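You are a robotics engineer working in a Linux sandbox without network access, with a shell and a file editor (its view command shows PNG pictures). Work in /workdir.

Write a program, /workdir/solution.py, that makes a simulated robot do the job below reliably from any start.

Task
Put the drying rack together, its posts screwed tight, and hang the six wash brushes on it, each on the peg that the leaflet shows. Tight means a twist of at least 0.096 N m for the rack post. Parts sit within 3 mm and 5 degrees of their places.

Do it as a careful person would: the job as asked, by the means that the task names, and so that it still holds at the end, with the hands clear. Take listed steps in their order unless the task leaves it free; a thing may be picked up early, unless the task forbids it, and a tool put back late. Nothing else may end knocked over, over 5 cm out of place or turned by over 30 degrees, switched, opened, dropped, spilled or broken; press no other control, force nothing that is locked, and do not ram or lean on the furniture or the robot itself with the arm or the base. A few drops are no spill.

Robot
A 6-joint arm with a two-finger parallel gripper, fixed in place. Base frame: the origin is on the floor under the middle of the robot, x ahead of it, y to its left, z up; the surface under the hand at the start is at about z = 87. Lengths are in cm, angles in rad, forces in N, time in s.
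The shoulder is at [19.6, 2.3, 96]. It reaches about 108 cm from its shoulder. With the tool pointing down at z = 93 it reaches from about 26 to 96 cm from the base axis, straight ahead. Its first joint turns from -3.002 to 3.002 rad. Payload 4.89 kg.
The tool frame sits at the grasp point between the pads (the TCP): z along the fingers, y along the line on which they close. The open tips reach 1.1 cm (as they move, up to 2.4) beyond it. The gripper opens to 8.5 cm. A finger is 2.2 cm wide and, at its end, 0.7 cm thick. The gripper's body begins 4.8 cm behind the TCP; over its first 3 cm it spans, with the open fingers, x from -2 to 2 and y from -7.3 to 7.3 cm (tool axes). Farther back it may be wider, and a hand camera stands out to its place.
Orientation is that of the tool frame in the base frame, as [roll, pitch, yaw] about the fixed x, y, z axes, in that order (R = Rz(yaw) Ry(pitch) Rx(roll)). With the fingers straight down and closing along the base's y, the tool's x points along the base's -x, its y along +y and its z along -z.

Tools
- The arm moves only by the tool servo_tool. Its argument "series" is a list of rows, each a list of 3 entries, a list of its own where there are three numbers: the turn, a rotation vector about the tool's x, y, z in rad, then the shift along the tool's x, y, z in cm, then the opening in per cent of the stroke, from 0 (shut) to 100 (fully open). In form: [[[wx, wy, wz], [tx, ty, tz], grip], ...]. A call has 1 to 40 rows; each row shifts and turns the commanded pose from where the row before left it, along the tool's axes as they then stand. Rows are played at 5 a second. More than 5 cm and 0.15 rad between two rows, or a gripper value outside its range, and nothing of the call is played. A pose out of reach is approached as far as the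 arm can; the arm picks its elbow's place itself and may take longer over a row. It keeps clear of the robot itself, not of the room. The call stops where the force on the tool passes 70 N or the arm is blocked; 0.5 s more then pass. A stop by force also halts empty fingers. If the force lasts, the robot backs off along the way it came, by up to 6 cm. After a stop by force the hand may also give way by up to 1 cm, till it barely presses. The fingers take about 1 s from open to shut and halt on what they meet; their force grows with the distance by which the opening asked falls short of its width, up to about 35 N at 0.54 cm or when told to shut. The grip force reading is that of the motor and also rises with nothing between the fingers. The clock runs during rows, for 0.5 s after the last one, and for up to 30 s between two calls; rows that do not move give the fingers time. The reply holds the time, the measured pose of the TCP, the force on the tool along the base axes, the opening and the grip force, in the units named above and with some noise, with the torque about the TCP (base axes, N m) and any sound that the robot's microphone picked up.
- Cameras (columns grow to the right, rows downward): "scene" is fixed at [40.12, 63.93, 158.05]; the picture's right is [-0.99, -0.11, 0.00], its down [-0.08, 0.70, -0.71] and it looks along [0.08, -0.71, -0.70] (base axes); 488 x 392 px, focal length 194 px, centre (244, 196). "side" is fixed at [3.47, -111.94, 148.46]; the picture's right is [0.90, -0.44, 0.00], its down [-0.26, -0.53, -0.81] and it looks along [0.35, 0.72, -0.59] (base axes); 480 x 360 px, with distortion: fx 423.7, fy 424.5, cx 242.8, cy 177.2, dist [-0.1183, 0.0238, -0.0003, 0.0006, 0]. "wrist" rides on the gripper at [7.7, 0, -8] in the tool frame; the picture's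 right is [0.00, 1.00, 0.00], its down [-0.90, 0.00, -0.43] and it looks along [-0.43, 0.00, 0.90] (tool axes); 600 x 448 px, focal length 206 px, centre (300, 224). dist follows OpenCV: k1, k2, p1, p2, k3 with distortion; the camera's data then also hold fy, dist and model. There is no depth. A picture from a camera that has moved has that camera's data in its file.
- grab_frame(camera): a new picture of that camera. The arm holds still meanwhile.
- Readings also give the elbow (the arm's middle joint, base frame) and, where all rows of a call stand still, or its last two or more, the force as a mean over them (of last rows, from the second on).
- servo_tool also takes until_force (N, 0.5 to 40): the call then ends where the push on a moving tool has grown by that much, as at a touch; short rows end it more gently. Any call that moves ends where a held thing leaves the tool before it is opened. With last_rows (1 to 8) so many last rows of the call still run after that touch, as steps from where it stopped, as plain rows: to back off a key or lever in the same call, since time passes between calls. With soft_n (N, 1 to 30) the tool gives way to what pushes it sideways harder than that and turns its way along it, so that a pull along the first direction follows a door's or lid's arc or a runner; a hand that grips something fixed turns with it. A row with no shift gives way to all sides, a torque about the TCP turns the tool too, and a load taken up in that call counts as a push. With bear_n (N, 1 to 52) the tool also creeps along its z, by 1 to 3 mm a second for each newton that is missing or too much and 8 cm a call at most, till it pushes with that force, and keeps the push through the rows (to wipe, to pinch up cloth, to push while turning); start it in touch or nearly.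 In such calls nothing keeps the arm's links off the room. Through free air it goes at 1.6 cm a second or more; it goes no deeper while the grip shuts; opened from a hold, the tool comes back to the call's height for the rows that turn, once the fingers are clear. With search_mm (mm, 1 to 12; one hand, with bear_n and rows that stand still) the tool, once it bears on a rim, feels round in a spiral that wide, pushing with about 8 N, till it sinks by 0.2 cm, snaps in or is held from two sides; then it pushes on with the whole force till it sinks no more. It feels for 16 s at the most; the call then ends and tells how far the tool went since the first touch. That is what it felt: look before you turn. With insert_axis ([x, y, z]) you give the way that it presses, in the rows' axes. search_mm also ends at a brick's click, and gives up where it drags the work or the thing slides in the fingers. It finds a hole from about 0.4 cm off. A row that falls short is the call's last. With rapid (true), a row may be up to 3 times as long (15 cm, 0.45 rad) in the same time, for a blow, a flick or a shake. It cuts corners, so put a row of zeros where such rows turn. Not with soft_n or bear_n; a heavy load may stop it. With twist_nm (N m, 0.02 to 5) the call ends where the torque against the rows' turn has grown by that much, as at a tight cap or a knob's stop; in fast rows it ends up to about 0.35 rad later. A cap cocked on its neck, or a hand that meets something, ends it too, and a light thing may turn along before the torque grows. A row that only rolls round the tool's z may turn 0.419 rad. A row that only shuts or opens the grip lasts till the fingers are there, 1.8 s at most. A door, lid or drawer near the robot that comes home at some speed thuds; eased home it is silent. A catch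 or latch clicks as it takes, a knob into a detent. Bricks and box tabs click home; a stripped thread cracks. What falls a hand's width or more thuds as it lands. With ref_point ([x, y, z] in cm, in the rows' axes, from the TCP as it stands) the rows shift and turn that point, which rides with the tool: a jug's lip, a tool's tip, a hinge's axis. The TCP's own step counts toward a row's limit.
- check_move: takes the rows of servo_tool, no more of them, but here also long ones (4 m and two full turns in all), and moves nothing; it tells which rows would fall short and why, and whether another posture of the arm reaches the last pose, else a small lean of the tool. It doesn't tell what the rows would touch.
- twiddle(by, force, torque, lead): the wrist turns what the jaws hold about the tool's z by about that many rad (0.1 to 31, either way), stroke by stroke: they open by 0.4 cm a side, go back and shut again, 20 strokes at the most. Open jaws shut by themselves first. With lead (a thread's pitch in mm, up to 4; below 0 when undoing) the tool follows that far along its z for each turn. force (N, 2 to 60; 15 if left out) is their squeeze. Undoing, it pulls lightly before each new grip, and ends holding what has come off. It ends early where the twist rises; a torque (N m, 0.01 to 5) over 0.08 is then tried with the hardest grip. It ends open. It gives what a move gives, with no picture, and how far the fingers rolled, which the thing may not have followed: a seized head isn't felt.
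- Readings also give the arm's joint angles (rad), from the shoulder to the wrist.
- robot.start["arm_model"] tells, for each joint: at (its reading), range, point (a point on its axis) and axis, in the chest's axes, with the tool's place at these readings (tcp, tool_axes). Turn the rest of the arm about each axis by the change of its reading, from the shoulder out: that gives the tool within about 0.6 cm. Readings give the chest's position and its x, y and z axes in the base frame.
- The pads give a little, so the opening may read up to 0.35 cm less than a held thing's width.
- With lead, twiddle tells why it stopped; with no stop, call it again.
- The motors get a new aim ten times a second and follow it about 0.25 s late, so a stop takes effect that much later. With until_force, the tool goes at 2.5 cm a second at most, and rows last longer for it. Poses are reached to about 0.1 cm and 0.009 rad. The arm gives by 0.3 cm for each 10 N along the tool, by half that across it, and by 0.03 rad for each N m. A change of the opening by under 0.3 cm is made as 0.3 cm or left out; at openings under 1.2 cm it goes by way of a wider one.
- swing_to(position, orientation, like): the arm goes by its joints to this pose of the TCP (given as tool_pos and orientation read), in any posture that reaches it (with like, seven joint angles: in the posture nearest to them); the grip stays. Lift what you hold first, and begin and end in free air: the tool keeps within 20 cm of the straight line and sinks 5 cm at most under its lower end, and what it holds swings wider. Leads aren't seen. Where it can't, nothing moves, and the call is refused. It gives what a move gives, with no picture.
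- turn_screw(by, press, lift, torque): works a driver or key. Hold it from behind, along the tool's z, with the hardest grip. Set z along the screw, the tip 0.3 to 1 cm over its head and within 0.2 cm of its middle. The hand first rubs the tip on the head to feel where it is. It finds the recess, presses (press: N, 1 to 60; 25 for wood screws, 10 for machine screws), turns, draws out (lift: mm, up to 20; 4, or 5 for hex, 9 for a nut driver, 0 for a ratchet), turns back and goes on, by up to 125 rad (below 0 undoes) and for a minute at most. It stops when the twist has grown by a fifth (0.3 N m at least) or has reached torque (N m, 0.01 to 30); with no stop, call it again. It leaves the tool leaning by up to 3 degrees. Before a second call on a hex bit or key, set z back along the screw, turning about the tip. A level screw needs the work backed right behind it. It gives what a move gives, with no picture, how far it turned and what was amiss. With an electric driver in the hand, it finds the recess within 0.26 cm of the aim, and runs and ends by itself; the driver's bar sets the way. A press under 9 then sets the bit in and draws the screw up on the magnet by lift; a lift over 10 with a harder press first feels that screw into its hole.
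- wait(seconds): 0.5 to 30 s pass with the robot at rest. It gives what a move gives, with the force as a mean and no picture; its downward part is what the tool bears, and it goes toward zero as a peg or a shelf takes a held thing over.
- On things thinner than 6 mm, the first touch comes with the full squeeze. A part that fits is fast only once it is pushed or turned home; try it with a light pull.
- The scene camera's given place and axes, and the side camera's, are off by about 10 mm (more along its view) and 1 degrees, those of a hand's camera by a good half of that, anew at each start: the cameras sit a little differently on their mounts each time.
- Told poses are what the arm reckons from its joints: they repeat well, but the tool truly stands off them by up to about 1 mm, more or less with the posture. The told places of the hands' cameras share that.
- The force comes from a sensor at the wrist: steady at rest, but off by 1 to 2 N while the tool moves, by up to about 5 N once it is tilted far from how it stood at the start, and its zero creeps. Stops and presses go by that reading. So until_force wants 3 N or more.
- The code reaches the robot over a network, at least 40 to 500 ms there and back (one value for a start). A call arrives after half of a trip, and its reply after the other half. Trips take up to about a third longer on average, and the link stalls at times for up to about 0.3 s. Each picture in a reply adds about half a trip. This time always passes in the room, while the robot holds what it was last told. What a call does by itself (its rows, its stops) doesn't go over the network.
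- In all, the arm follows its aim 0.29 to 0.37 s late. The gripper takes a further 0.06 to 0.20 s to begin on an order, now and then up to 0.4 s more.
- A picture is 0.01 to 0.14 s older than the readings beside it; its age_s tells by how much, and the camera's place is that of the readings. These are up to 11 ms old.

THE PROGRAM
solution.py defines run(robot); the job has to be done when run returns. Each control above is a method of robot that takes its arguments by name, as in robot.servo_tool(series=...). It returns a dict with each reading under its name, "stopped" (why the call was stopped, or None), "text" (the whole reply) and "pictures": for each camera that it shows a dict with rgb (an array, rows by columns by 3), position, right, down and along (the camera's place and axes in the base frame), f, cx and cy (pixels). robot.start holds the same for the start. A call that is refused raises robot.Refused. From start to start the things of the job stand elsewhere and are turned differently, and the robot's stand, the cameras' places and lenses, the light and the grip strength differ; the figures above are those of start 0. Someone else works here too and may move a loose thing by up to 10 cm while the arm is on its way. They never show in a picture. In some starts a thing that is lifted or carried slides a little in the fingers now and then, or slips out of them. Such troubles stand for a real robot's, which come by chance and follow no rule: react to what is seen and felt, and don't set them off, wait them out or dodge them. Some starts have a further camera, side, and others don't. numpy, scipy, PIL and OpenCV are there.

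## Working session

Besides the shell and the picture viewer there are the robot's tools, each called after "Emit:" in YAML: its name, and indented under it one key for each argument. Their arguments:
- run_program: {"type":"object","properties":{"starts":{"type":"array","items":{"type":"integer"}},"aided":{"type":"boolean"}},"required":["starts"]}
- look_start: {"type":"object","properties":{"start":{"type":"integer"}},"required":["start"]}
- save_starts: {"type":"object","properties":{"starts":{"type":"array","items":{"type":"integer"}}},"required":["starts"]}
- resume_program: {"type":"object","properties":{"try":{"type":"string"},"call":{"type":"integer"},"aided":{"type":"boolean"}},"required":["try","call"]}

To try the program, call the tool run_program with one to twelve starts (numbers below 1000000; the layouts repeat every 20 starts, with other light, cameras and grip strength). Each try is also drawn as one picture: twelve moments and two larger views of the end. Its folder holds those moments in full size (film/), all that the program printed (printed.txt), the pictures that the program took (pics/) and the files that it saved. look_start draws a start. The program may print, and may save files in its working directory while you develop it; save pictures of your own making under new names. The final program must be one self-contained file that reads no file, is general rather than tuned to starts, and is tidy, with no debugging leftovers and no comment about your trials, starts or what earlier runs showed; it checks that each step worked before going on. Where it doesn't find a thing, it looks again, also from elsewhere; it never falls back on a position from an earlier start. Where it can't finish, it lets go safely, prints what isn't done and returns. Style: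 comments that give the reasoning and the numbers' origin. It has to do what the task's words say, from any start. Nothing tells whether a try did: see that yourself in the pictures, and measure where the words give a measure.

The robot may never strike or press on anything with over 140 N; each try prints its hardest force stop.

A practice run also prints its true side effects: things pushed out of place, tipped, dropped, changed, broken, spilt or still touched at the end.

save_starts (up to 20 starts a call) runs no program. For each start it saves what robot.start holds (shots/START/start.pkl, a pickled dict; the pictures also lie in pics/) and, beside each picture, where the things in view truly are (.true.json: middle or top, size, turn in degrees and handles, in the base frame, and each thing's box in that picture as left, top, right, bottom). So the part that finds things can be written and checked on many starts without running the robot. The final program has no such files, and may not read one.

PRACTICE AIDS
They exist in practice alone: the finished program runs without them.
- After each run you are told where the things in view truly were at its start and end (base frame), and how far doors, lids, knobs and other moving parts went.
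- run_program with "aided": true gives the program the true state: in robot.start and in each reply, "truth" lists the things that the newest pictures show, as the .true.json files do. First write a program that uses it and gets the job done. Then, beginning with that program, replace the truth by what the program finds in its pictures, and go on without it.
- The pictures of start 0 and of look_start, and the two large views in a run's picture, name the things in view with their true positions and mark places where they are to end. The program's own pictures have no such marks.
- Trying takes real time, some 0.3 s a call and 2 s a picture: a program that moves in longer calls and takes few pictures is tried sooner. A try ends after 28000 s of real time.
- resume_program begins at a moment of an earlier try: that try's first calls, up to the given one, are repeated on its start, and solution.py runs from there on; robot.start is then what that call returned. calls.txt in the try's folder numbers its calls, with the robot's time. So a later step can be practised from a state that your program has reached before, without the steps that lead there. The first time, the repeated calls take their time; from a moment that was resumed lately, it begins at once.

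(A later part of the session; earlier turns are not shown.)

```bash
cd /workdir && sed -n 1,420p src/g_job.py
```

```text
# ---------------------------------------------------------------------------------------------
# Handling: taking a thing, bringing it to its seat, and letting go.
# ---------------------------------------------------------------------------------------------
class Handler(Bench):
    """A berth is a list of poses that a thing is to go through, the last being its seat."""

    def drawn_back(self, T, distance):
        """The pose drawn back along the fingers. Where the arm is too short for that, the hand leans."""
        back = T @ shift(z=-distance)
        for away in (0.0, 0.1, 0.2):
            leaning = pose(back[:3, 3]) @ self.outward(back[:3, 3], away) @ pose(turn=back[:3, :3])
            q = self.arm.chain.joints(leaning)
            if q is not None and q[2] > 0.4:
                break
        return leaning

    def free_grips(self, thing, T, grips):
        """The grips that the hand can take on a thing at T; tight ones come last."""
        grips = [grip for grip in grips if (T @ grip.T)[2, 2] < -0.6]  # from above, within 53 degrees
        rooms = {width: self.room(thing, width=width, loaded=False) for width in {grip.opening for grip in grips}}
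        gaps = [min(rooms[grip.opening].gap(T @ grip.T, self.drawn_back(T @ grip.T, grip.clear)), 0.4)
                for grip in grips]
        return [grips[k] for k in np.argsort(np.negative(gaps), kind="stable") if gaps[k] > 0.12]

    def rough_grips(self, thing):
        """Grips from above, all along a flat thing, however it lies."""
        part, frame, grips = thing.part, level(0, 0, self.table, heading(thing.T)), []
        places = part.edges.place
        for along, deep in itertools.product(part.middle[0] + 1.9 * np.array([0, 1, -1, 2, -2, 3, -3]), (True, False)):
            piece = apply(inv(frame) @ thing.T, places[np.abs(places[:, 0] - along) < 1.1])  # what the pads cover
            if np.abs(along - part.middle[0]) < np.ptp(places[:, 0]) / 2 - 0.8:
                (x, y, z), (_, width, height) = (piece.min(0) + piece.max(0)) / 2, np.ptp(piece, axis=0)
                tips = (x, y, max(z - 0.25 - deep * min(height / 2, 1.0), 0.13))
                grips += [Grip(tips, width, round(width + 1.2, 1), lean, flip, frame=inv(thing.T) @ frame, rough=True)
                          for lean in (*LEANS, 0.7, -0.7) for flip in FLIPS]
        return grips

    def berth_for(self, thing, grip, hold, berths, reserve=0.0):
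        """The first of the berths at which the hand has room to bring the thing and to draw back."""
        room = self.room(thing, width=grip.opening, loaded=False)
        room.reserve = reserve
        for k, berth in enumerate(berths):
            hands = [T @ hold for T in berth]
            if room.gap(*hands, self.drawn_back(hands[-1], grip.clear)) > reserve:
                return k
        return None

    def serving(self, thing, grips, berths):
        """The grips that serve at a berth; first those that leave play for a slide in the fingers."""
        return (grip for reserve in (0.1, 0.02) for grip in grips
                if self.berth_for(thing, grip, grip.T, berths, reserve) is not None)

    def approach(self, T, grips):
        """Bring the open hand before a thing at T, for the first of these grips that a way leads to."""
        for grip in grips:
            if abs(self.arm.width - grip.opening) > 0.25:
                self.arm.fingers(grip.opening)
            way = self.way_to(self.drawn_back(T @ grip.T, grip.clear))
            if way:
                self.arm.go(*way)
                return grip
        return None

    def take(self, thing, berths, grips=None):
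        """Grip a thing, if possible in a way that serves at a berth, after a last close look."""
        name, free = thing.part.name, self.free_grips(thing, thing.T, grips or thing.part.grips)
        rough = self.free_grips(thing, thing.T, self.rough_grips(thing)) if thing in self.flat else []
        choice = [grip for kind in (self.serving(thing, free, berths), free, rough)
                  for grip in sorted(kind, key=thing.tried.count)]
        choice.sort(key=lambda grip: sum(norm(grip.place - place) < 1.1 for place in thing.missed))
        grip = self.approach(thing.T, choice)
        if grip is None:
            thing.lost = True
            self.drag_clear(thing)
            raise Trouble("the fingers can't get at the %s as it lay" % name)
        thing.tried.append(grip)  # a further try takes another grip, and so has another view
        view = self.snap()
        found = self.measure(thing, thing.T, [view], IN_PLANE)
        if not found.good:  # the height of a thing that fell is known only to 0.2 cm
            found = self.measure(thing, thing.T, [view], (0.4, 0.15, 0.01, 0.04))
        if not found.good:
            thing.lost = True
            raise Trouble("the %s is not where it was" % name)
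        self.settle(thing, found.T)
        at = thing.T @ grip.T
        thing.missed.append(grip.place)
        if self.room(thing, width=grip.opening).gap(at) < 0.05:
            raise Trouble("the %s lies too close to something for this grip" % name)
        thing.lost, thing.tight = True, False  # until it is in the hand: a failed grip may shift it
        self.arm.go(self.drawn_back(at, grip.clear - 1.0), stride=1.0)
        if self.arm.feel(at, 6.0, stride=0.5) and apart(self.arm.T, at) > 0.3:
            raise Trouble("the fingers met something %.1f cm before the %s" % (apart(self.arm.T, at), name))
        self.shut_hand(thing, grip)

    def drag_clear(self, thing):
        """Draw a lying thing sideways, away from what it lies against, with the finger tips resting
        on it. A post rolls under them and goes half as far, so they start as far back as they can."""
        part, along = thing.part, thing.T[:3, np.argmax(thing.part.size)]
        if thing is self.base or abs(along[2]) > 0.5:
            return
        top = apply(thing.T, part.edges.place)[:, 2].max() + tip_reach(self.arm.fingers(1.4))
        room, side = self.room(thing), unit(np.cross(along, Z))
        away = max((side, -side), key=lambda way: room.distances(
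            frame_points(part.blocks(pose(1.5 * way) @ thing.T)))[1:].min())
        for back, flip in itertools.product((0.7, 0.0), FLIPS):
            at = pose(np.r_[thing.middle[:2], top] - back * away) @ hand_turn(bearing(away) + flip)
            drag = pose((1.8 + 2 * back) * away)
            way = room.gap(at, drag @ at) > -0.05 and self.way_to(raised(at, 1.5))
            if way:
                self.arm.go(*way)
                self.arm.feel(raised(at, self.table + tip_reach(1.4) - top), 4.0)
                pressed = raised(self.arm.T, -0.15)
                self.arm.play(self.arm.route([pressed, drag @ pressed], stride=0.15), settle=3)
                return self.lift(3.0)

    def shut_hand(self, thing, grip):
        width = self.arm.fingers(grip.shut)
        if grip.rough and width > 0.3:
            grip.width = width
        if abs(width - grip.width) > 0.35:
            self.arm.fingers(grip.opening)
            raise Trouble("the fingers shut to %.1f cm on the %s" % (width, thing.part.name))
        self.held, self.grip, self.hold = thing, grip, inv(thing.T) @ self.arm.T
        thing.lost, thing.seat, thing.missed = False, None, []

    def lift(self, height):
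        self.arm.go(raised(self.arm.aim, height), stride=0.7)

    def lift_off(self, height):
        """Lift the held thing off its place. It can slide in the fingers and stay behind, on its pin
        or among its neighbours, so before it is carried it is looked at, and lifted by what it lacks."""
        def lowest():
            return apply(self.held.T, self.held.part.edges.place)[:, 2].min()

        wanted = lowest() + height
        self.lift(height)
        if self.arm.force[2] < -6.0:  # the base weighs 10 N, any other part under 1 N
            self.set_straight_down()
            self.base.lost = True
            raise Trouble("the base came up with it")
        for _ in range(0 if self.grip.rough else 3):
            self.regard_held(self.snap())
            if lowest() > wanted - 0.5:
                break
            self.lift(wanted - lowest())

    def hold_lost(self):
        """Whether the held thing is gone. The pads' give makes a held thing read up to 0.35 cm narrower."""
        return self.arm.emptied or self.arm.width < self.grip.width - 0.35

    def open_hand(self):
        self.held.T, self.held.lost, self.held = self.arm.T @ inv(self.hold), True, None
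        self.arm.fingers(self.grip.opening)

    def let_go(self):
        self.open_hand()
        self.arm.go(self.drawn_back(self.arm.aim, self.grip.clear), stride=1.0)

    def regard_held(self, view):
        """See how the thing sits in the fingers: it can slide along the pads and turn between them.
        So near the camera a long slide is beyond one fit's reach, and is tried step by step downward."""
        if self.hold_lost():
            raise Trouble("it slipped out of the fingers")
        T, pads = view.hand @ inv(self.hold), self.hold @ shift(z=1.5)
        guesses = [(T, (0.15, 0.06, 0.05, 0.006, 0.015, 0.01))]
        guesses += [(raised(T, -drop), (0.25, 0.08, 0.3, 0.01, 0.025, 0.02)) for drop in np.arange(0.2, 3, 0.5)]
        guesses += [(T, (far, 0.1, far, 0.015, 0.2 * far, 0.02)) for far in (0.5, 1.2, 2.5)]
        found = self.follow(self.held, [view], guesses, pads)
        if not found.good:  # its heavy end may have swung down
            guesses += [(raised(T @ pads @ spin(Y, angle) @ inv(pads), -drop), (0.4, 0.2, 0.4, 0.04, 0.08, 0.04))
                        for angle in (0.15, -0.15, 0.3, -0.3, 0.45, -0.45) for drop in (0.0, 0.5)]
            found = self.follow(self.held, [view], guesses, pads)
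        if found.score < 0.4:
            name = self.held.part.name
            self.set_down()
            raise Trouble("the %s can't be made out in the fingers" % name)
        self.held.T, self.hold = found.T, inv(found.T) @ view.hand

    def regard_host(self, host, views):
        """See where the base or the rail is now. True if it is seen."""
        base, rail = self.base, self.rail
        if host is base:
            found = self.follow(base, views, [(base.T, (far, 0, 0, 0.08 * far)) for far in (0.08, 0.3, 1.0)])
            if found.good:
                self.settle(base, found.T)
            return found.good
        # The whole rack tells where its rail is, even if the fingers hide that. The rail itself
        # tells how far the brushes have tipped it: it can go the whole way at one touch.
        rack = self.measure(base, base.T, views, (0.2, 0.2, 0.1, 0.004, 0.004, 0.01), RAIL_SEAT)
        guesses = [(rack.T @ rail.seat, (0.03, 0.03, 0.02, 0.02, 0.001, 0.002))]
        guesses += [(rack.T @ tipped_seat(tip), (0.03, 0.06, 0.12, 0.02, 0.001, 0.002))
                    for tip in np.linspace(0, RAIL_PLAY, 3)]
        found = self.follow(rail, views, guesses, SHOULDER_FRONT)
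        if rack.good or found.good:
            rail.T = found.T
            rail.seat = tipped_seat(np.clip(step_between(rack.T @ RAIL_SEAT, found.T)[3], 0, RAIL_PLAY))
        return rack.good or found.good

    def bring(self, thing, host, seats, stand_offs, lift, low_over=None, **pace):
        """Bring a thing to the last stand-off before one of its seats on the host, and return that
        seat. At each stand-off one view shows both the thing and the host, so that the errors of
        the camera and of the arm cancel."""
        def berths():
            return [[host.T @ shift(*offset) @ seat for offset in [*stand_offs, (0, 0, 0)]] for seat in seats]

        if not self.held:
            self.take(thing, berths())
            self.lift_off(lift)
        k = None if self.grip.rough else self.berth_for(thing, self.grip, self.hold, berths())
        if k is None:
            self.set_down(lambda T: any(self.serving(thing, self.free_grips(thing, T, thing.part.grips), berths())))
            raise Trouble("the %s has to be taken another way" % thing.part.name)
        if low_over is not None and (self.arm.T @ inv(self.hold))[2, 3] < self.table + 6:
            # Carry it low over the table, and raise it only in front of the rack.
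            via = self.base.T @ low_over @ self.hold
            if self.room().gap(via) > 0.5 and self.way_to(via):
                self.travel(via)
        last = len(stand_offs) - 1
        for stage in [*range(last + 1), last, last]:
            self.travel(berths()[k][stage] @ self.hold, **pace)
            view = self.snap()
            self.regard_held(view)
            # A hand on its side, as it stands a fallen post up, sees too little of the base to doubt it.
            if not self.regard_host(host, [view]) and (host is self.rail or lean(view.hand @ DOWN) < 0.9):
                self.base.lost = True
                raise Trouble("the %s is not where it was" % host.part.name)
            error = step_between(berths()[k][stage], thing.T)
            if stage == last and norm(error[:3]) < 0.25 and norm(error[3:]) < 0.03:
                break
        self.arm.go(berths()[k][last] @ self.hold, stride=0.5)
        # The arm's least turn, 0.009 rad, moves a post's foot by 0.13 cm: make up for it by a shift.
        for _ in range(2):
            error = np.array(stand_offs[last]) - self.offset(host, seats[k])
            if norm(error) > 0.07:
                self.arm.go(pose(host.T[:3, :3] @ error) @ self.arm.aim)
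        return seats[k]

    def offset(self, host, seat):
        """Where the held thing is, from its seat, in the host's axes."""
        return (inv(host.T) @ self.arm.T @ inv(self.hold))[:3, 3] - seat[:3, 3]

    def lower(self, seat, enough):
        """Lower the held thing onto its seat on the base, by feel. If it stops higher than `enough`
        it bears on a rim: then rub it round in small circles till it drops in, or take it up again."""
        start, high = self.arm.aim, self.offset(self.base, seat)[2]
        bottom = raised(start, -high - 0.5)
        for radius in (0.0, 0.2, 0.35, 0.5):  # friction takes 0.1 cm off each
            if radius:
                pressed = raised(start, self.arm.T[2, 3] - start[2, 3] - 0.17)  # the arm gives this much at 5 N
                self.arm.play([shift(x, y) @ pressed for x, y in circle(0, 0, radius)[::2]] + [pressed])
            self.arm.feel(bottom, 9.0, stride=0.2)
            high = self.offset(self.base, seat)[2]
            if high < enough:
                return
        self.arm.go(start, stride=0.5)
        raise Trouble("the %s stopped %.1f cm over its seat" % (self.held.part.name, high))

    def set_straight_down(self):
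        """Lower the held thing onto whatever lies below it, till that has its weight, and let go."""
        self.arm.feel(raised(self.arm.aim, self.table - self.arm.aim[2, 3]), 4.0 + max(-self.arm.force[2], 0))
        self.let_go()

    def set_down(self, serves=lambda T: True):
        """Lay the held thing on a free patch of table, if possible in a pose that serves."""
        if self.held is self.base:  # too heavy to be carried about in a doubtful grip
            return self.set_straight_down()
        part, rough, room = self.held.part, self.grip.rough, self.room(width=self.grip.opening)
        poses = [level(x, y, 0, yaw + np.pi / 2) @ pose(-apply(rest, part.middle) * (1, 1, 0)) @ rest
                 for rest in (part.rests[0], np.eye(4)) for y in (-13, -17, -10, -20, -1)
                 for x in (0, -5, 5, -10, 10) for yaw in ROUND]
        # Other people's things lie to the right of the patch where the parts were laid out.
        poses = [self.desk @ T for T in poses if apply(T, part.edges.place)[:, 0].max() < 13.5]
        rolled = spin(X, np.arctan2(*self.held.T[2, 1:3]) if rough else 0.0)  # the fingers stay upright
        hands = [(T, room.grounded(T @ rolled @ self.hold, self.table + 0.1)) for T in poses]
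        gaps = [room.gap(hand, raised(hand, 3), hand @ shift(z=-5)) * (hand[2, 2] < -0.6) for _, hand in hands]
        ample = 3.0 if rough else 1.2  # half of it will do, if need be
        roomy = [hands[k] for k in np.argsort(np.less(gaps, ample), kind="stable") if gaps[k] > ample / 2]
        for _, hand in itertools.chain((pair for pair in roomy if serves(pair[0])), roomy):
            way = self.way_to(raised(hand, 3))
            if way:
                self.arm.go(*way)
                self.arm.feel(raised(hand, -1.5), 4.0)
                return self.ease_over() if rough and self.arm.width < part.size[2] + 0.3 else self.let_go()
        raise Trouble("there is no room to lay the %s down" % part.name)

    def ease_over(self):
        """Let go of a thing that stands on edge, and tip it onto its flat side with one finger.
        That finger rises as it pushes, or the thing would only slide along."""
        thing = self.held
        self.open_hand()
        start = self.room().grounded(self.arm.aim, self.table + thing.part.size[2] + 0.15)
        push = (self.grip.opening / 2 + thing.part.size[2] + 0.3) * (0.4 * Z - unit(thing.T[:3, 2] * (1, 1, 0)))
        self.arm.go(start, pose(push) @ start, pose(push + 4 * Z) @ start, stride=0.4)

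    def recover(self):
        """After trouble: note if the held thing is gone, and bring empty fingers clear."""
        self.arm.aim = self.arm.T.copy()
        if self.held and self.hold_lost():
            self.open_hand()
        room, back = self.room(), self.drawn_back(self.arm.aim, 5.0)
        if not self.held and room.gap(self.arm.aim) < 1.0 and room.gaps(back)[0] is not None:
            self.arm.play(self.arm.route([back], stride=1.0))

    def empty_hand(self):
        """Put down what the hand still holds: on a free patch, or else on whatever lies below it."""
        try:
            if self.held:
                self.set_down()
        except Trouble:
            self.recover()
            if self.held:
                self.set_straight_down()


# ---------------------------------------------------------------------------------------------
# The job.
# ---------------------------------------------------------------------------------------------
TWIST = 0.15  # N m: the task's 0.096 and half as much again, for the noise of the wrist's sensor
CARRY = 2.6  # cm: the base just passes over the loose parts, and can't tip or fall far


class Job(Handler):
    def know(self, thing):
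        """Make sure of the base's place, and of this thing's."""
        for one in (self.base, thing):
            if one.lost:
                self.find(one)

    def seated(self, thing, seat):
        """Whether a thing, where it was last seen, is within the task's 3 mm of a seat on the base."""
        if thing.seat is None and thing is not self.held and not thing.lost:
            if thing.part.astray(thing.T, self.base.T @ seat) < 0.3:
                thing.seat = seat
        return thing.seat is not None

    def confirm(self, thing, seat, views, doubt=IN_PLANE):
        """Check in these views that a thing that was just let go is on its seat on the base."""
        self.settle(thing, self.base.T @ seat)  # there it would hide some of the base
        stands = self.regard_host(self.base, views)
        found = self.measure(thing, self.base.T @ seat, views, doubt)
        thing.T, thing.lost = found.T, not found.good
        if not self.seated(thing, seat):
            thing.lost, self.base.lost = True, not stands
            raise Trouble("the %s is not seen in its place" % thing.part.name)

    # The base.

    def shortfall(self, T):
        """By how much the farther stud of a base at T is out of reach for a hand that points down
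        and brings the post."""
        chain = self.arm.chain
        far = max(norm(apply(T, (*stud, 0))[:2] - chain.foot[:2]) for stud in STUDS)
        return far - chain.radius(self.table + STUD_TOP + 1.0 + POST.grips[0].T[2, 3])

    def workable(self, T):
        """Whether, with the base at T, the hand would get at the dishes and the rail, and then,
        with the rack built, at the brushes."""
        def grips(thing):
            return self.free_grips(thing, thing.T, thing.part.grips)

        places = [thing.T for thing in self.things]
        self.settle(self.base, T)
        fine = all(thing.seat is not None or thing.lost or len(grips(thing)) > 3 for thing in (*self.dishes, self.rail))
        for thing, seat in zip((*self.dishes, *self.posts, self.rail), (*DISH_SEATS, *POST_SEATS, RAIL_SEAT)):
            thing.T = T @ seat
        fine = fine and all(brush.lost or any(self.serving(brush, grips(brush), [[self.rail.T @ seat]]))
                            for brush, seat in zip(self.brushes, BRUSH_SEATS))
        for thing, place in zip(self.things, places):
            thing.T = place
        return fine

    def best_stand(self, sliding, space=2.2):
        """The nearest place for the base where it faces the front, leaves space for the fingers
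        round the other things, and has its studs in reach. If it is to slide, the way must be free."""
        now, room = inv(self.desk) @ self.base.T, self.room(self.base, loaded=False)

        def gap(T):
            return room.distances(frame_points(BASE.blocks(self.desk @ T)[:1]))[3:].min()

        def cost(T):
            return (apart(T, now) + 10 * abs(np.sin(heading(T) - heading(now)))
                    + 20 * max(self.shortfall(self.desk @ T) + 0.6, 0) + 6 * max(space - gap(T), 0))

        def free(T):
            between = [now @ nudge(step_between(now, T) * s) for s in np.linspace(0, 1, 8)[1:-1]] if sliding else []
            return gap(T) > 0.7 and all(gap(step) > min(0.7, gap(now)) - 0.1 for step in between)

        # Other people's things lie to the right. And the leaflet may stand askew by a quarter: so
        # the more to the left, the more to the front.
        stands = [level(x, y, 0, yaw) for x in np.arange(-10, 1.0) for y in np.arange(-14, 0.1, 0.5)
                  for yaw in np.arange(-6, 7) * 0.1 if y <= -0.25 * abs(x) - 12.2 * abs(yaw) - 0.4]
        stands.sort(key=cost)
        fine = (T for T in stands if free(T) and self.workable(self.desk @ T))
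        return self.desk @ next(itertools.chain(fine, filter(free, stands)), np.eye(4))

    def turn_base(self):
        """The brushes can't be hung from the leaflet's side, so the recesses must face the front."""
        base = self.base
        self.know(base)
        flat, facing = base.T[2, 3] < self.table + 0.35, base.T[:3, 1] @ self.desk[:3, 1] > 0.94
        if (flat and facing and not self.held) or any(dish.seat is not None for dish in self.dishes):
            return
        for dish, (x, _) in zip(self.dishes, RECESSES):
            if dish.lost and not flat:  # then that is what it lies on
                dish.T = self.on_table(base.T) @ shift(x)
        goal = self.best_stand(False)
        if not self.held:
            self.take(base, [[raised(goal, CARRY), goal]])
        # It is turned in front of its place, clear of the leaflet, the way round that the wrist allows.
        start, front = self.on_table(self.arm.T @ inv(self.hold)), apply(self.desk, (0, -7.5, 0))
        yaws = [heading(T @ inv(self.hold)) for T in self.arm.way(start @ self.hold, goal @ self.hold, 30, 0.6)]
        turn = [level(*front, yaw) for yaw in [heading(start), *yaws]]
        # It sags in the fingers by up to 0.04 rad a stage, which the next stage makes good. If it tips
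        # by more, the pads have lost their hold, and its edge would sweep the dishes along.
        for T in [start, (start + turn[0]) / 2, *turn, (turn[-1] + goal) / 2, goal]:
            self.arm.go(raised(T, CARRY) @ self.hold, stride=1.0, swing=0.08)
            self.regard_held(self.snap())
            if lean(base.T) > 0.1:
```

```bash
cd /workdir && sed -n 420,660p src/g_job.py; diff my/src_083/g_job.py src/g_job.py | head -150
```

```text
            if lean(base.T) > 0.1:
                self.set_straight_down()
                raise Trouble("it tipped in the fingers")
        self.set_straight_down()
        self.confirm_base()

    def draw_base(self):
        """Slide the base, with its dishes, nearer if a stud is out of reach."""
        base = self.base
        for _ in range(3):
            self.know(base)
            if self.shortfall(base.T) < 0.5 or any(post.tight for post in self.posts):
                return
            goal = self.best_stand(True)
            if self.shortfall(goal) > self.shortfall(base.T) - 0.5:
                return
            self.slide_base(goal)

    def slide_base(self, goal):
        self.take(self.base, [[goal]], FILLED_BASE_GRIPS)
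        try:
            self.arm.feel(goal @ self.hold, 30.0, stride=0.5)
        finally:
            self.let_go()
        self.confirm_base()

    def confirm_base(self):
        base = self.base
        self.settle(base, self.on_table(base.T))
        if not self.regard_host(base, self.look(base.middle, 20, (0, 0.8, -0.8))):
            base.lost = True
            raise Trouble("the base is not where it was put")

    # The parts, in the leaflet's order.

    def put_dish(self, k):
        dish, seat = self.dishes[k], DISH_SEATS[k]
        self.know(dish)
        if self.seated(dish, seat):
            return
        seats = sorted((seat, seat @ spin(Z, np.pi)), key=lambda T: -(self.base.T @ T)[:3, 0] @ dish.T[:3, 0])
        # Over its recess the dish hides that recess's ends, so the first look is from in front of it.
        self.lower(self.bring(dish, self.base, seats, [(0, -4.5, 2.0), (0, 0, 1.6)], 2.0), 0.3)
        self.let_go()
        self.confirm(dish, seat, [self.snap()])

    def put_post(self, k):
        post, seat = self.posts[k], POST_SEATS[k]
        self.know(post)
        if post.tight and self.seated(post, seat):
            return
        # If it has rolled between the base and the leaflet, it takes 5 cm to draw it out and grip it.
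        x, y, z = apply(inv(self.base.T), post.middle)
        if abs(x) < 18 and 4 < y < 8 and z < BASE_TOP and not (self.held or self.free_grips(post, post.T, POST.grips)):
            self.slide_base(self.best_stand(True, 5.0))
        # Before it is screwed, the post rests 0.45 cm over its seat; on top of the stud, 1.25 cm.
        if self.held or POST.astray(post.T, self.base.T @ raised(seat, 0.3)) > 1.2:
            seats = [seat @ spin(Z, turn - np.pi / 2) for turn in ROUND]
            # It is carried 5.7 cm over the table: should it slide by 2 cm, it still clears pins and studs.
            # And it goes at 4 cm a second: the slower it lands if it slips, the likelier it stays standing.
            self.lower(self.bring(post, self.base, seats, [(-1.5, 0, 3.7), (0, 0, 2.2)], 4.5, stride=0.8), 0.85)
            if lean(self.arm.T @ DOWN) > 0.04:
                self.let_go()
                raise Trouble("the post stands on its stud, and has to be taken from above")
        else:
            self.take(post, [], POST.grips[:len(ROUND)])
        self.screw(post, self.base.T @ seat)
        views = self.look(apply(post.T, (0, 0, 10)), 24, (0.5, -0.5, 0, 1.0, -1.0), -0.6)
        self.confirm(post, seat, views, (0.4, 0, 0, 0))

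    def screw(self, post, stud):
        """Centre the hand over the stud, and turn the post that it holds there until it is tight."""
        post.T, post.lost, self.held = stud, True, None
        self.arm.fingers(2.8)
        self.arm.go(level(*stud[:2, 3], self.arm.aim[2, 3], heading(self.arm.aim)) @ DOWN, stride=0.5)
        for _ in range(2):  # the thread has four turns of 1 mm, and a call rolls three
            self.arm.adopt(self.robot.twiddle(by=31, force=25, torque=TWIST, lead=1.0))
            post.tight = "torque asked" in self.arm.stopped
            if post.tight:
                break
        self.arm.fingers(3.6)
        self.arm.go(self.drawn_back(self.arm.aim, stud[2, 3] + POST_TOP + 3.8 - self.arm.aim[2, 3]), stride=1.0)
        if not post.tight:
            raise Trouble("the post does not come tight")

    def put_rail(self):
        rail, seat = self.rail, RAIL_SEAT
        self.know(rail)
        if self.seated(rail, seat):
            return
        self.bring(rail, self.base, [seat], [(0, -4.0, 2.8), (0, 0, 2.8)], 2.0, shift(0, -11, 2.5))
        self.lower(seat, 0.3)
        # The holes' play lets the brushes tip the rail by up to 5 degrees, unless it already bears
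        # on the pins from behind. So draw it forward by that play, 0.13 cm, before letting go.
        here, forward = self.arm.T, pose(-0.15 * self.base.T[:3, 1])
        self.arm.go(raised(here, 0.25), forward @ raised(here, 0.25), forward @ raised(here, 0.03), stride=0.1)
        self.let_go()
        self.confirm(rail, seat, [self.snap()])

    def hang_brush(self, k):
        brush, rail, seat = self.brushes[k], self.rail, BRUSH_SEATS[k]
        hung = raised(seat, -EYE_PLAY)
        self.know(brush)
        if brush.seat is not None:
            return
        if not self.held and apart(brush.T, rail.T @ hung) < 1.7:  # somewhere along its peg
            return self.square_brush(brush, hung, self.face_brush(brush, hung), 0.3)
        self.bring(brush, rail, [seat], [(0, -3.6, 0), (0, -2.5, 0)], 2.0, level(PEGS[k] / 2, -7.0, 3.0, np.pi / 2))
        start = self.arm.aim
        self.arm.feel(pose(-self.offset(rail, seat)[1] * rail.T[:3, 1]) @ start, 3.0, stride=0.2)
        if self.offset(rail, seat)[1] < -0.3:
            self.arm.go(start, stride=0.5)
            raise Trouble("the %s met the peg's knob" % brush.part.name)
        self.arm.go(raised(self.arm.aim, 0.07 - EYE_PLAY), stride=0.1)
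        self.let_go()
        self.square_brush(brush, hung, self.grip, 0.2)

    def check_brush(self, k):
        """A brush that slips from the fingers can strike those that hang, so each gets a second look."""
        self.brushes[k].seat = None
        self.hang_brush(k)

    def face_brush(self, brush, seat):
        """Bring the open hand before a brush on its peg, and return the grip that it is ready for."""
        place = self.rail.T @ seat
        grip = self.approach(place, self.serving(brush, brush.part.grips, [[place]]))
        if grip is None:
            raise Trouble("the hand can't get before the %s" % brush.part.name)
        return grip

    def regard_hung(self, brush, seat):
        """By how much a brush on its peg has slid to the front, and turned. As the peg fixes its
        height, a view from just before it tells these to 0.1 cm and 0.025 rad."""
        view = self.snap()
        self.settle(brush, self.rail.T @ seat)
        self.regard_host(self.rail, [view])
        place, doubts = self.rail.T @ seat, [(0.05, 0.06, 0.4, 0.1, 0.04, 0.02), (0.08, 0.08, 1.2, 0.3, 0.1, 0.04)]
        near, far = (self.measure(brush, place, [view], doubt, np.eye(4)) for doubt in doubts)
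        found = far if far.score > near.score + 0.05 else near
        brush.T, brush.lost = found.T, not found.good
        if brush.lost:
            raise Trouble("the %s is not seen on its peg" % brush.part.name)
        return apply(inv(place) @ found.T, (-3, 0, 0))[2], step_between(place, found.T)[3]

    def square_brush(self, brush, seat, grip, slack):
        """If the brush before the hand has slid or turned on its peg, take it again, which turns it
        square, and move it most of the way back: the measure has its error, too."""
        slid, turned = self.regard_hung(brush, seat)
        if lean(self.rail.T) > 0.04:  # about half of the task's 5 degrees
            self.level_rail()
            grip = self.face_brush(brush, seat)
            slid, turned = self.regard_hung(brush, seat)
        if abs(slid) > slack or abs(turned) > 0.07:
            here, there = (self.rail.T @ seat @ shift(z=share * slid) @ grip.T for share in (1.0, 0.2))
            self.arm.go(here, stride=0.7)
            self.shut_hand(brush, grip)
            self.arm.go(raised(here, 0.25), raised(there, 0.25), raised(there, 0.07), stride=0.1)
            self.let_go()
            slid, turned = self.regard_hung(brush, seat)
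        if abs(slid) > 0.35 or abs(turned) > 0.09:
            raise Trouble("the %s does not hang square" % brush.part.name)
        brush.seat = RAIL_SEAT @ seat

    def level_rail(self):
        """With each touch of a brush the rail creeps back on the posts, and tips. Its lower edge is
        then hindmost, so a nudge from behind, with the side of the fingers, rights it."""
        tips, back = tip_reach(self.arm.fingers(1.4)), self.base.T[:3, 1]
        for x, side, tilt in itertools.product((0, -3.8, 3.8), (-np.pi / 2, np.pi / 2), (0, 0.3, -0.3)):
            edge = self.base.T @ RAIL_SEAT @ shift(x, RAIL_HALF + 1.1, -0.4)  # a finger is 2.2 cm wide
            at = edge @ spin(Y, tilt) @ hand_turn(side) @ shift(z=-tips)
            behind = pose(1.5 * back) @ at
            way = self.room(self.rail).gap(at) > 0.5 and self.way_to(behind)
            if way:
                self.arm.go(*way)
                self.arm.feel(pose(-0.25 * back) @ at, 3.0, stride=0.1)
                self.arm.go(behind, stride=1.0)
                self.rail.T, self.rail.seat = self.base.T @ RAIL_SEAT, RAIL_SEAT
                return

    def inspect(self):
        """Look the rack over from two sides, with the hand well clear of it. What is not seen in
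        its place is to be done again. The brushes hide the posts, but the rail vouches for those."""
        target = apply(self.base.T, (0, 0, 11))
        front = self.from_front(target)
        views = [view for side in (0.45, -0.45)
                 for view in self.look(target, 27, front + side * np.array([1, 0.5, 1.6, 0]), -0.6)]
        self.regard_host(self.base, views)
        for thing in self.things:
            if thing.seat is not None and not (thing in self.posts and self.rail.seat is not None):
                fits = [self.measure(thing, thing.T, [view], (0.3, 0.2, 0.03, 0.03)) for view in views]
                there = [found.good and thing.part.astray(found.T, thing.T) < 0.8 for found in fits if found.count > 60]
                if there and not any(there):
                    thing.seat, thing.lost = None, True

    def attempt(self, name, step, *details):
        """Try a step until it works. Each try begins with what is known by then."""
        for count in range(10):
            try:
                if count:
                    self.recover()
                if count % 4 == 3:
                    self.empty_hand()  # to take the thing afresh, in another way
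                step(*details)
                return True
            except (Trouble, self.robot.Refused, ValueError) as trouble:  # the last: a fit with nothing to go by
                print("%s: %s" % (name, trouble))
                if isinstance(trouble, Missing):
                    break
        return False

    def assemble(self):
        """Go through the leaflet's steps. Only a brush can be left out without harm to the rest."""
        frame = [("turn the base", self.turn_base), ("left dish", self.put_dish, 0), ("right dish", self.put_dish, 1),
                 ("draw the base near", self.draw_base), ("right post", self.put_post, 1),
                 ("left post", self.put_post, 0), ("rail", self.put_rail)]
        brushes = [(part.name, self.hang_brush, k) for k, part in enumerate(BRUSHES)]
        for step in frame + brushes + [(name, self.check_brush, k) for name, _, k in brushes[::-1]]:
            if not self.attempt(*step):
                self.attempt("let go", self.empty_hand)
                if step in frame:
                    return

    def work(self):
        parts = [*self.dishes, *self.posts, self.rail, *self.brushes]
        if self.attempt("find the desk", self.find_desk) and self.attempt("survey", self.survey):
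            for _ in range(3):
                self.assemble()
                self.attempt("inspect", self.inspect)
                if all(thing.seat is not None for thing in parts):
                    break
        missing = [thing.part.name for thing in parts if thing.seat is None]
        print("Not in place: %s." % ", ".join(missing) if missing else "The rack is built, and the brushes hang on it.")


def run(robot):
    Job(robot).work()
138a139,142
>         if self.arm.force[2] < -6.0:  # the base weighs 10 N, any other part under 1 N
>             self.set_straight_down()
>             self.base.lost = True
>             raise Trouble("the base came up with it")
255a260,264
>     def set_straight_down(self):
>         """Lower the held thing onto whatever lies below it, till that has its weight, and let go."""
>         self.arm.feel(raised(self.arm.aim, self.table - self.arm.aim[2, 3]), 4.0 + max(-self.arm.force[2], 0))
>         self.let_go()
> 
257a267,268
>         if self.held is self.base:  # too heavy to be carried about in a doubtful grip
>             return self.set_straight_down()
303,304c314
<                 self.arm.feel(raised(self.arm.aim, self.table - self.arm.aim[2, 3]), 4.0, stride=0.5)
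<                 self.let_go()
---
>                 self.set_straight_down()
331c341
<         self.regard_host(self.base, views)
---
>         stands = self.regard_host(self.base, views)
335c345
<             thing.lost = True
---
>             thing.lost, self.base.lost = True, not stands
376,380c386
<         # The leaflet may stand askew by a quarter: the more to a side, the more to the front.
<         stands = [level(x, y, 0, yaw) for x in np.arange(-10, 11.0) for y in np.arange(-14, 0.1, 0.5)
<                   for yaw in np.arange(-6, 7) * 0.1 if y <= -0.25 * abs(x) - 12.2 * abs(yaw) - 0.4]
<         least = min(0.7, gap(now)) - 0.1
<         for T in sorted(stands, key=cost):
---
>         def free(T):
382,384c388,396
<             if gap(T) > 0.7 and all(gap(step) > least for step in between) and self.workable(self.desk @ T):
<                 return self.desk @ T
<         return self.desk
---
>             return gap(T) > 0.7 and all(gap(step) > min(0.7, gap(now)) - 0.1 for step in between)
> 
>         # Other people's things lie to the right. And the leaflet may stand askew by a quarter: so
>         # the more to the left, the more to the front.
>         stands = [level(x, y, 0, yaw) for x in np.arange(-10, 1.0) for y in np.arange(-14, 0.1, 0.5)
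>                   for yaw in np.arange(-6, 7) * 0.1 if y <= -0.25 * abs(x) - 12.2 * abs(yaw) - 0.4]
>         stands.sort(key=cost)
>         fine = (T for T in stands if free(T) and self.workable(self.desk @ T))
>         return self.desk @ next(itertools.chain(fine, filter(free, stands)), np.eye(4))
390c402,403
<         if not self.held and base.T[2, 3] < self.table + 0.35 and base.T[:3, 1] @ self.desk[:3, 1] > 0.94:
---
>         flat, facing = base.T[2, 3] < self.table + 0.35, base.T[:3, 1] @ self.desk[:3, 1] > 0.94
>         if (flat and facing and not self.held) or any(dish.seat is not None for dish in self.dishes):
391a405,407
>         for dish, (x, _) in zip(self.dishes, RECESSES):
>             if dish.lost and not flat:  # then that is what it lies on
>                 dish.T = self.on_table(base.T) @ shift(x)
395,407c411,424
<         # It is turned in front of its place, clear of the leaflet, the way round that the wrist
<         # allows. It can tip in the fingers, so it is looked at, and levelled, stage by stage.
<         start, (x, y, _) = self.on_table(self.arm.T @ inv(self.hold)), apply(self.desk, (0, -7.5, 0))
<         yaws = [heading(T @ inv(self.hold)) for T in self.arm.way(start @ self.hold, goal @ self.hold, swing=1.1)]
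<         for T in [start, *(level(x, y, self.table, yaw) for yaw in [heading(start), *yaws]), goal]:
<             for _ in range(2):
<                 self.arm.go(raised(T, CARRY) @ self.hold, stride=1.0, swing=0.08)
<                 self.regard_held(self.snap())
<                 if lean(base.T) < 0.04:
<                     break
<         self.arm.go(raised(goal, CARRY) @ self.hold, stride=1.0)
<         self.arm.feel(raised(goal, -0.6) @ self.hold, 12.0)  # the base weighs 10 N
<         self.leave_base()
---
>         # It is turned in front of its place, clear of the leaflet, the way round that the wrist allows.
>         start, front = self.on_table(self.arm.T @ inv(self.hold)), apply(self.desk, (0, -7.5, 0))
>         yaws = [heading(T @ inv(self.hold)) for T in self.arm.way(start @ self.hold, goal @ self.hold, 30, 0.6)]
>         turn = [level(*front, yaw) for yaw in [heading(start), *yaws]]
>         # It sags in the fingers by up to 0.04 rad a stage, which the next stage makes good. If it tips
>         # by more, the pads have lost their hold, and its edge would sweep the dishes along.
>         for T in [start, (start + turn[0]) / 2, *turn, (turn[-1] + goal) / 2, goal]:
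>             self.arm.go(raised(T, CARRY) @ self.hold, stride=1.0, swing=0.08)
>             self.regard_held(self.snap())
>             if lean(base.T) > 0.1:
>                 self.set_straight_down()
>                 raise Trouble("it tipped in the fingers")
>         self.set_straight_down()
>         self.confirm_base()
426c443,444
<             self.leave_base()
---
>             self.let_go()
>         self.confirm_base()
428c446
<     def leave_base(self):
---
>     def confirm_base(self):
430d447
<         self.let_go()
```

```bash
cd /workdir && cat src/d_parts.py; cat src/x_dev.py
```

```text
# ---------------------------------------------------------------------------------------------
# The parts. Sizes were measured in close pictures of them, in cm.
# ---------------------------------------------------------------------------------------------
WHITE = np.array([0.3, -0.15, 0.16])  # its tone, less that of the table


class Part:
    """What a kind of thing looks like, the boxes that it fills, and how it may be held.

    `paint` are points on its plain faces and `tint` is their tone less the table's. `rests` are
    the ways in which it lies on the table, the best first. `even` says that half a turn about z
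    leaves it the same. `grain` is the step, in cm, of a search for it.
    """

    def __init__(self, name, edges, boxes, paint, tint, grips=(), rests=(np.eye(4),), even=False, grain=0.25):
        self.name, self.edges, self.boxes = name, Edges(edges), boxes
        self.paint, self.tint = np.array(paint, float), np.array(tint)
        self.grips, self.rests, self.even, self.grain = grips, rests, even, grain
        self.middle = (np.min(boxes, axis=(0, 1)) + np.max(boxes, axis=(0, 1))) / 2
        self.size = np.ptp(boxes, axis=(0, 1))

    def likeness(self, tones):
        """Shade changes brightness by a half, and glare takes a tone a good part of the way to white."""
        spread = np.r_[0.5, np.full(2, 0.07 + 0.25 * norm(self.tint[1:]))]
        tints = (self.tint, self.tint + 0.3 * (WHITE - self.tint))
        return np.exp(-0.5 * np.minimum(*((((tones - tint) / spread) ** 2).sum(-1) for tint in tints)))

    def astray(self, A, B):
        """How far the part at pose A is from filling its place at pose B."""
        return norm(apply(A, self.paint)[:, None] - apply(B, self.paint), axis=2).min(1).max()

    def blocks(self, T):
        return [block(low, high, T) for low, high in self.boxes]


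class Grip:
    """The tool's pose T in a part's axes, with the widths that go with it.

    In `frame` the fingers close along y, lean about y and reach down to the point `low`. They
    come open by `opening` from `clear` cm away, and then are told the width `shut`. A `rough`
    grip may roll the part as it shuts, so it only serves to lay that part down properly.
    """

    def __init__(self, low, width, opening, lean=0.0, flip=0.0, shut=0.0, clear=5.0, frame=np.eye(4), rough=False):
        tips = shift(*low) @ shift(z=1.1 * abs(np.sin(lean)))
        self.place = apply(frame, low)
        self.T = frame @ tips @ spin(Y, lean) @ spin(Z, flip) @ DOWN @ shift(z=-tip_reach(width))
        self.width, self.opening, self.shut, self.clear, self.rough = width, opening, shut, clear, rough


FLIPS = (0.0, np.pi)  # the camera to one side or the other
LEANS = (0.0, 0.35, -0.35)  # leaning gains 7 cm of reach
ROUND = np.radians([0, 30, -30, 60, -60, 90, -90, 120, -120, 150, -150, 180])

# Base: origin under its middle, x to the right as seen from the front, y toward the studs. It
# is wider than the gripper opens, so it is held by the wall between its recesses, as near to its
# middle as the fingers fit; once the dishes are in, their end walls are pinched with it.
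BASE_TOP, STUD_TOP, RECESS_FLOOR = 2.0, 3.2, 1.3
STUDS = ((-7.6, 2.4), (7.6, 2.4))
RECESSES = ((-5.8, -1.7), (5.8, -1.7))
BASE = Part(
    "base",
    np.vstack([prism(oblong(24.4, 9.8, 0.62), 0.4, BASE_TOP, pitch=0.3)]  # it stands on feet
              + [outline(oblong(11.16, 4.14, 0, x, y)[::-1], BASE_TOP, side=0.8, pitch=0.3) for x, y in RECESSES]
              + [rod((x, y, BASE_TOP + 0.1), (x, y, STUD_TOP - 0.2), 0.22, pitch=0.1) for x, y in STUDS]),
    [((-12.2, -4.9, 0), (12.2, 4.9, BASE_TOP))]
    + [((x - 0.25, y - 0.25, BASE_TOP), (x + 0.25, y + 0.25, STUD_TOP)) for x, y in STUDS],
    box(np.linspace(-11, 11, 23), (1.0, 1.6, 3.2, 4.2, -4.3), (BASE_TOP,)), (-0.6, -0.17, 0.21),
    [Grip((-0.97, 0, RECESS_FLOOR + 0.12), 0.44, 2.5, flip=flip, clear=4.0, frame=spin(Z, np.pi / 2))
     for flip in FLIPS],
    grain=0.4)
FILLED_BASE_GRIPS = [Grip((-1.7, 0, RECESS_FLOOR + 0.5), 0.9, 2.8, lean, flip, clear=4.0, frame=spin(Z, np.pi / 2))
                     for lean in (0, 0.2, -0.2) for flip in FLIPS]

# Dish: origin under its middle, x along it. It is held across its width, or, where the fingers
# don't fit round it, by one of its walls. The tips stay above the recess, which is 0.7 cm deep.
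DISH_TOP = 1.7
DISH = Part(
    "dish",
    np.vstack([outline(oblong(11.0, 4.0, 0.5), DISH_TOP, side=1.4), outline(oblong(10.9, 3.9, 0.5), 0.05, -1, side=1.4),
               outline(oblong(10.5, 3.5, 0.28)[::-1], DISH_TOP, side=1.4)]),
    [((-5.5, -2, 0), (5.5, 2, DISH_TOP))],
    box(np.linspace(-4.5, 4.5, 13), (-1, 0, 1), (1.0,)), (0.3, -0.16, 0.18),
    [Grip((x, 0, 0.9), 4.0, 5.4, lean, flip, shut=3.6) for x in (0, 2.5, -2.5) for lean in LEANS for flip in FLIPS]
    + [Grip((0, y, 0.9), 0.25, 1.6, lean, flip, frame=spin(Z, k * np.pi / 2))
       for k, y in ((0, 1.87), (2, 1.87), (1, 5.37), (3, 5.37)) for lean in (0, 0.2, -0.2) for flip in FLIPS],
    [np.eye(4), shift(z=2.0) @ spin(X, np.pi / 2)], even=True, grain=0.2)

# Post: origin in the middle of its foot, z up to the brass pin. Standing, it is taken from above,
# as deep as its pin allows; lying, it is taken from the side, with the camera toward its foot.
POST_SHOULDER, POST_TOP = 16.8, 18.8
PIN = rod((0, 0, POST_SHOULDER + 0.2), (0, 0, POST_TOP - 0.4), 0.38, pitch=0.1)
POST_ENDS = Edges(PIN, rod((0, 0, 0.1), (0, 0, 1.5), 0.99, pitch=0.1))
POST = Part(
    "post",
    np.vstack([rod((0, 0, 1.5), (0, 0, POST_SHOULDER - 0.2), 0.99),
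               outline(circle(0, 0, 0.895), POST_SHOULDER, side=3, pitch=0.1),
               # The brass foot mirrors what is near, so either of its ends may be the clearer edge.
               outline(circle(0, 0, 1.0), 1.45, 0, side=3, pitch=0.1),
               outline(circle(0, 0, 0.98), 0, -1, side=3, pitch=0.1),
               PIN, outline(circle(0, 0, 0.26), POST_TOP, side=1, pitch=0.1)]),
    [((-0.95, -0.95, 0), (0.95, 0.95, POST_SHOULDER)), ((-0.38, -0.38, POST_SHOULDER), (0.38, 0.38, POST_TOP))],
    box((0,), (0,), np.linspace(1, 16, 31)), (-0.4, 0.09, -0.19),
    [Grip((0, 0, POST_SHOULDER - 4.2), 2.0, 3.6, flip=flip, clear=7.2) for flip in ROUND]
    + [Grip((x, 0, -0.8), 2.0, 3.0, lean, flip, frame=spin(Y, -np.pi / 2))
       for flip in FLIPS[::-1] for x in (12, 9, 15, 6, 3) for lean in (0.35, 0.6, 0.1, -0.5)],
    [shift(z=1.0) @ spin(Y, np.pi / 2)])

# Holder: a slab with two pins, on which the posts stand at first.
HOLDER_TOP = 1.2
HOLDER = Part(
    "holder", prism(oblong(12.0, 5.6), 0, HOLDER_TOP),
    [((-6, -2.8, 0), (6, 2.8, HOLDER_TOP)), ((-3.5, -0.3, 0), (3.5, 0.3, 2.3))],
    box(np.linspace(-5.3, 5.3, 11), (-2, 2), (HOLDER_TOP,)), (-0.85, 0.155, -0.1), even=True, grain=0.3)

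# Rail: origin under the middle of the bar, x along it, the pegs pointing to -y. A finger fits
# between two pegs.
RAIL_TOP, RAIL_HALF, PEG_HEIGHT, PEG_LENGTH = 1.6, 1.2, 0.8, 3.1
PEGS = [(k - 2.5) * 3.8 for k in range(6)]
PEG = np.vstack([rod((0, 0, 0.3), (0, 0, 2.5), 0.19), rod((0, 0, 2.75), (0, 0, 3.07), 0.29, 0.12, pitch=0.1),
                 outline(circle(0, 0, 0.29), 2.73, side=0.5, pitch=0.12)])
RAIL = Part(
    "rail",
    np.vstack([prism(oblong(23.0, 2 * RAIL_HALF), 0.02, RAIL_TOP)]
              + [outline(circle(x, 0, 0.46), RAIL_TOP, pitch=0.1) for x, _ in STUDS]
              + [moved(shift(x, -RAIL_HALF, PEG_HEIGHT) @ spin(X, np.pi / 2), PEG) for x in PEGS]),
    [((-11.5, -RAIL_HALF, 0), (11.5, RAIL_HALF, RAIL_TOP))]
    + [((x - 0.2, -RAIL_HALF - PEG_LENGTH, 0.6), (x + 0.2, -RAIL_HALF, 1.0)) for x in PEGS],
    box(np.linspace(-6, 6, 13), (-0.6, 0, 0.6), (RAIL_TOP,)), (0.14, 0.01, -0.06),
    [Grip((x, 0, 0.28), 2.4, 4.0, lean, flip) for x in (0, 3.8, -3.8) for lean in (0, 0.25, -0.25) for flip in FLIPS],
    [np.eye(4), shift(z=RAIL_HALF) @ spin(X, -np.pi / 2)])

# Brush: origin in the middle of its eye, x from the bristles to the eye, z through the flat side.
# At first the brushes lie across the two bars of a rest.
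BRUSH_HALF, EYE_RADIUS, ON_REST = 0.33, 0.51, 1.55
REST_BARS = [((x - 0.5, -2.2, -ON_REST), (x + 0.5, 2.2, -0.35)) for x in (-1.15, -9.65)]


def brush(colour, width, length, tint):
    end, half = 0.94 - length, width / 2
    root, ferrule = end + 2.78, end + 4.62
    flank = np.array([(ferrule, half - 0.03), (ferrule + 0.55, half - 0.03), (ferrule + 2.05, 0.63),
                      (-4.5, 0.685), (-2.05, 0.59), (-0.52, 0.72)])
    handle = np.vstack([flank * (1, -1), arc(0, 0, 0.87, -2.2, 2.2)[1:-1], flank[::-1]])
    bristles = [(root, half - 0.04), (end, half - 0.06), (end, 0.06 - half), (root, 0.04 - half)]
    edges = [prism(handle, -BRUSH_HALF, BRUSH_HALF, closed=False, pitch=0.15),
             prism(circle(0, 0, EYE_RADIUS)[::-1], -BRUSH_HALF, BRUSH_HALF, pitch=0.08),
             outline(bristles, 0.1, closed=False)]
    for turn in (np.eye(4), spin(X, np.pi)):  # the ferrule's ends on each face and flank, and the handle's end
        edges += [moved(turn, outline([(x, -half), (x, half)], 0.31, closed=False)) for x in (root, ferrule)]
        edges += [moved(turn @ spin(X, np.pi / 2), outline([(x, -0.27), (x, 0.27)], y, closed=False, pitch=0.1))
                  for x, y in ((root, half), (ferrule, half), (0.87, 0))]
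    boxes = [((ferrule + 1.3, -0.7, -BRUSH_HALF), (0.9, 0.7, BRUSH_HALF)),
             ((end, -half, -BRUSH_HALF), (ferrule + 1.3, half, BRUSH_HALF))]
    # The handle's belly is gripped with a lean: hanging it, the hand then points a little down,
    # which keeps the wrist off its straight, singular posture. On the table the tips go less deep.
    grips = [Grip((x, 0, low), 1.37, 2.7, lean)
             for x in (-4.5, -3.0) for low in (-0.88, -0.2) for lean in (0.35, 0.5, 0.2, 0.65)]
    grips += [Grip((x, 0, -0.2), 1.37, 2.7, lean, flip)
              for x in (-4.5, -2.2) for lean in (0, -0.35, 0.35) for flip in FLIPS]
    paint = box(np.linspace(ferrule + 0.5, -1, 20), (-0.25, 0.25), (0,))
    return Part(colour + " brush", np.vstack(edges), boxes, paint, tint, grips,
                [shift(z=BRUSH_HALF), shift(z=1.0) @ spin(X, np.pi / 2)])


# In the order in which the leaflet shows them on the pegs, from left to right: widest first.
BRUSHES = [brush("red", 3.4, 15.1, (-0.75, 1.05, 0.02)), brush("yellow", 3.0, 14.7, (-0.42, 0.04, -1.4)),
           brush("green", 2.6, 14.3, (-0.6, -0.78, -0.26)), brush("blue", 2.2, 13.9, (-0.58, -0.67, 0.78)),
           brush("white", 1.8, 13.5, (0.3, -0.14, 0.14)), brush("black", 1.4, 13.1, (-1.15, -0.11, 0.16))]

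# Seats in the base's axes.
DISH_SEATS = [shift(x, y, RECESS_FLOOR) for x, y in RECESSES]
POST_SEATS = [shift(x, y, BASE_TOP) for x, y in STUDS]
RAIL_SEAT = shift(0, STUDS[0][1], BASE_TOP + POST_SHOULDER)
# Seats in the rail's axes: eye up, flat side to the front, and half way along the peg, as in the
# leaflet. The brushes' weight tips the rail, which swings them back a little: hence the 0.12 cm.
BRUSH_SEATS = [pose((x, -RAIL_HALF - PEG_LENGTH / 2 - 0.12, PEG_HEIGHT), np.c_[Z, -X, -Y]) for x in PEGS]
EYE_PLAY = 0.3  # cm by which a brush's eye hangs below the middle of its peg
RAIL_PLAY = 0.09  # rad by which its holes let the rail tip over the front of the posts' shoulders
SHOULDER_FRONT = shift(y=-0.9)  # in the rail's axes


def tipped_seat(angle):
    return RAIL_SEAT @ SHOULDER_FRONT @ spin(X, angle) @ inv(SHOULDER_FRONT)


import pickle, time as _time
np.set_printoptions(precision=3, suppress=True, linewidth=220)
LOG = []; NOTES = []
def _dev():
    global run
    calls = [0]
    class Spy:
        def __init__(self, robot):
            self._r = robot; self.start = robot.start; self.Refused = robot.Refused
        def __getattr__(self, name):
            f = getattr(self._r, name)
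            def g(**k):
                r = f(**k); calls[0] += 1
                if r.get('truth') is not None: Spy.truth = r['truth']
                if name == 'grab_frame': Spy.raw = np.asarray(r['pictures']['wrist']['rgb']).astype(np.uint8)
                if name != 'grab_frame':
                    odd = [(a, str(b)[:120]) for a, b in r.items() if not a.startswith('stopped') and a not in ('text','pictures','truth','time','tool_pos','orientation','contact_force','ft_torque','grip_width','finger_force','joint angles','elbow','chest position','chest axes',"joints allow a turn about the tool's z of") and 'mean' not in a]
                    print('    #%d %s t%.0f' % (calls[0], name[:5], r['time']), len(k.get('series', [])), {a: b for a, b in k.items() if a not in ('series', 'insert_axis')} or '', r['tool_pos'], 'F', r['contact_force'], 'w', r['grip_width'], (r.get('stopped') or '')[:70], odd or '')
                return r
            return g
    Spy.truth = None
    snap, measure, attempt, offset = Bench.snap, Bench.measure, Job.attempt, Job.offset
    def snap2(self):
        v = snap(self); v.n = len(LOG); v.truth = Spy.truth
        LOG.append(dict(call=calls[0], jpg=cv2.imencode('.png', Spy.raw)[1], f=v.f, centre=v.centre, hand=v.hand, width=v.width, truth=Spy.truth, mount=self.lens.mount, told=self.lens.told,
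                        state=[(t.T, t.lost, t.seat) for t in self.things], desk=self.desk, fixtures=list(self.fixtures), held=self.things.index(self.held) if self.held else None, hold=self.hold,
                        grip=vars(self.grip) if self.grip else None, doubt_px=self.lens.doubt_px))
        print('    #%d view %d' % (calls[0], v.n))
        return v
    def measure2(self, thing, T, views, doubt, pivot=None):
        f = measure(self, thing, T, views, doubt, pivot)
        if not quiet[0]:
            print('      fit %s v%s s%.2f l%.2f n%d' % (thing.part.name, [v.n for v in views], f.support, f.likeness, f.count), 'step', step_between(T, f.T), 'mid', apply(f.T, thing.part.middle))
        return f
    quiet = [0]
    def hush(name):
        old = getattr(Bench, name)
        def new(self, *a, **k):
            quiet[0] += 1; t0 = _time.process_time()
            try: r = old(self, *a, **k)
            finally: quiet[0] -= 1
            rs = r if isinstance(r, list) else [r]
            print('      %s %s cpu %.1f' % (name, a[0].part.name if name == 'spot' else '', _time.process_time() - t0), *['[%s s%.2f l%.2f n%d]' % (f.T[:3, 3].round(1), f.support, f.likeness, f.count) for f in rs[:3] if f.T is not None])
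            return r
        setattr(Bench, name, new)
    hush('spot'); hush('sight_base')
    def attempt2(self, name, *step):
        print('==', name, '#%d' % calls[0], 'cpu %.0f' % _time.process_time())
        def spy(*a):
            try: step[0](*a)
            except Trouble as t: NOTES.append('#%d %s: %s' % (calls[0], name, t)); raise
        r = attempt(self, name, spy, *step[1:])
        if name.startswith('find') and self.lens: print('   mount', step_between(self.lens.told, self.lens.mount), 'desk', self.desk[:3, 3], np.degrees(heading(self.desk)))
        return r
    def offset2(self, host, seat):
        o = offset(self, host, seat); print('      offset', o); return o
    Bench.snap, Bench.measure, Job.attempt, Job.offset = snap2, measure2, attempt2, offset2
    plain = run
    def run(robot):
        try: plain(Spy(robot))
        finally:
            pickle.dump(LOG, open('log.pkl', 'wb')); print(' ' * 1900); print('\n'.join(NOTES)); print('cpu %.0f' % _time.process_time())
_dev()
```

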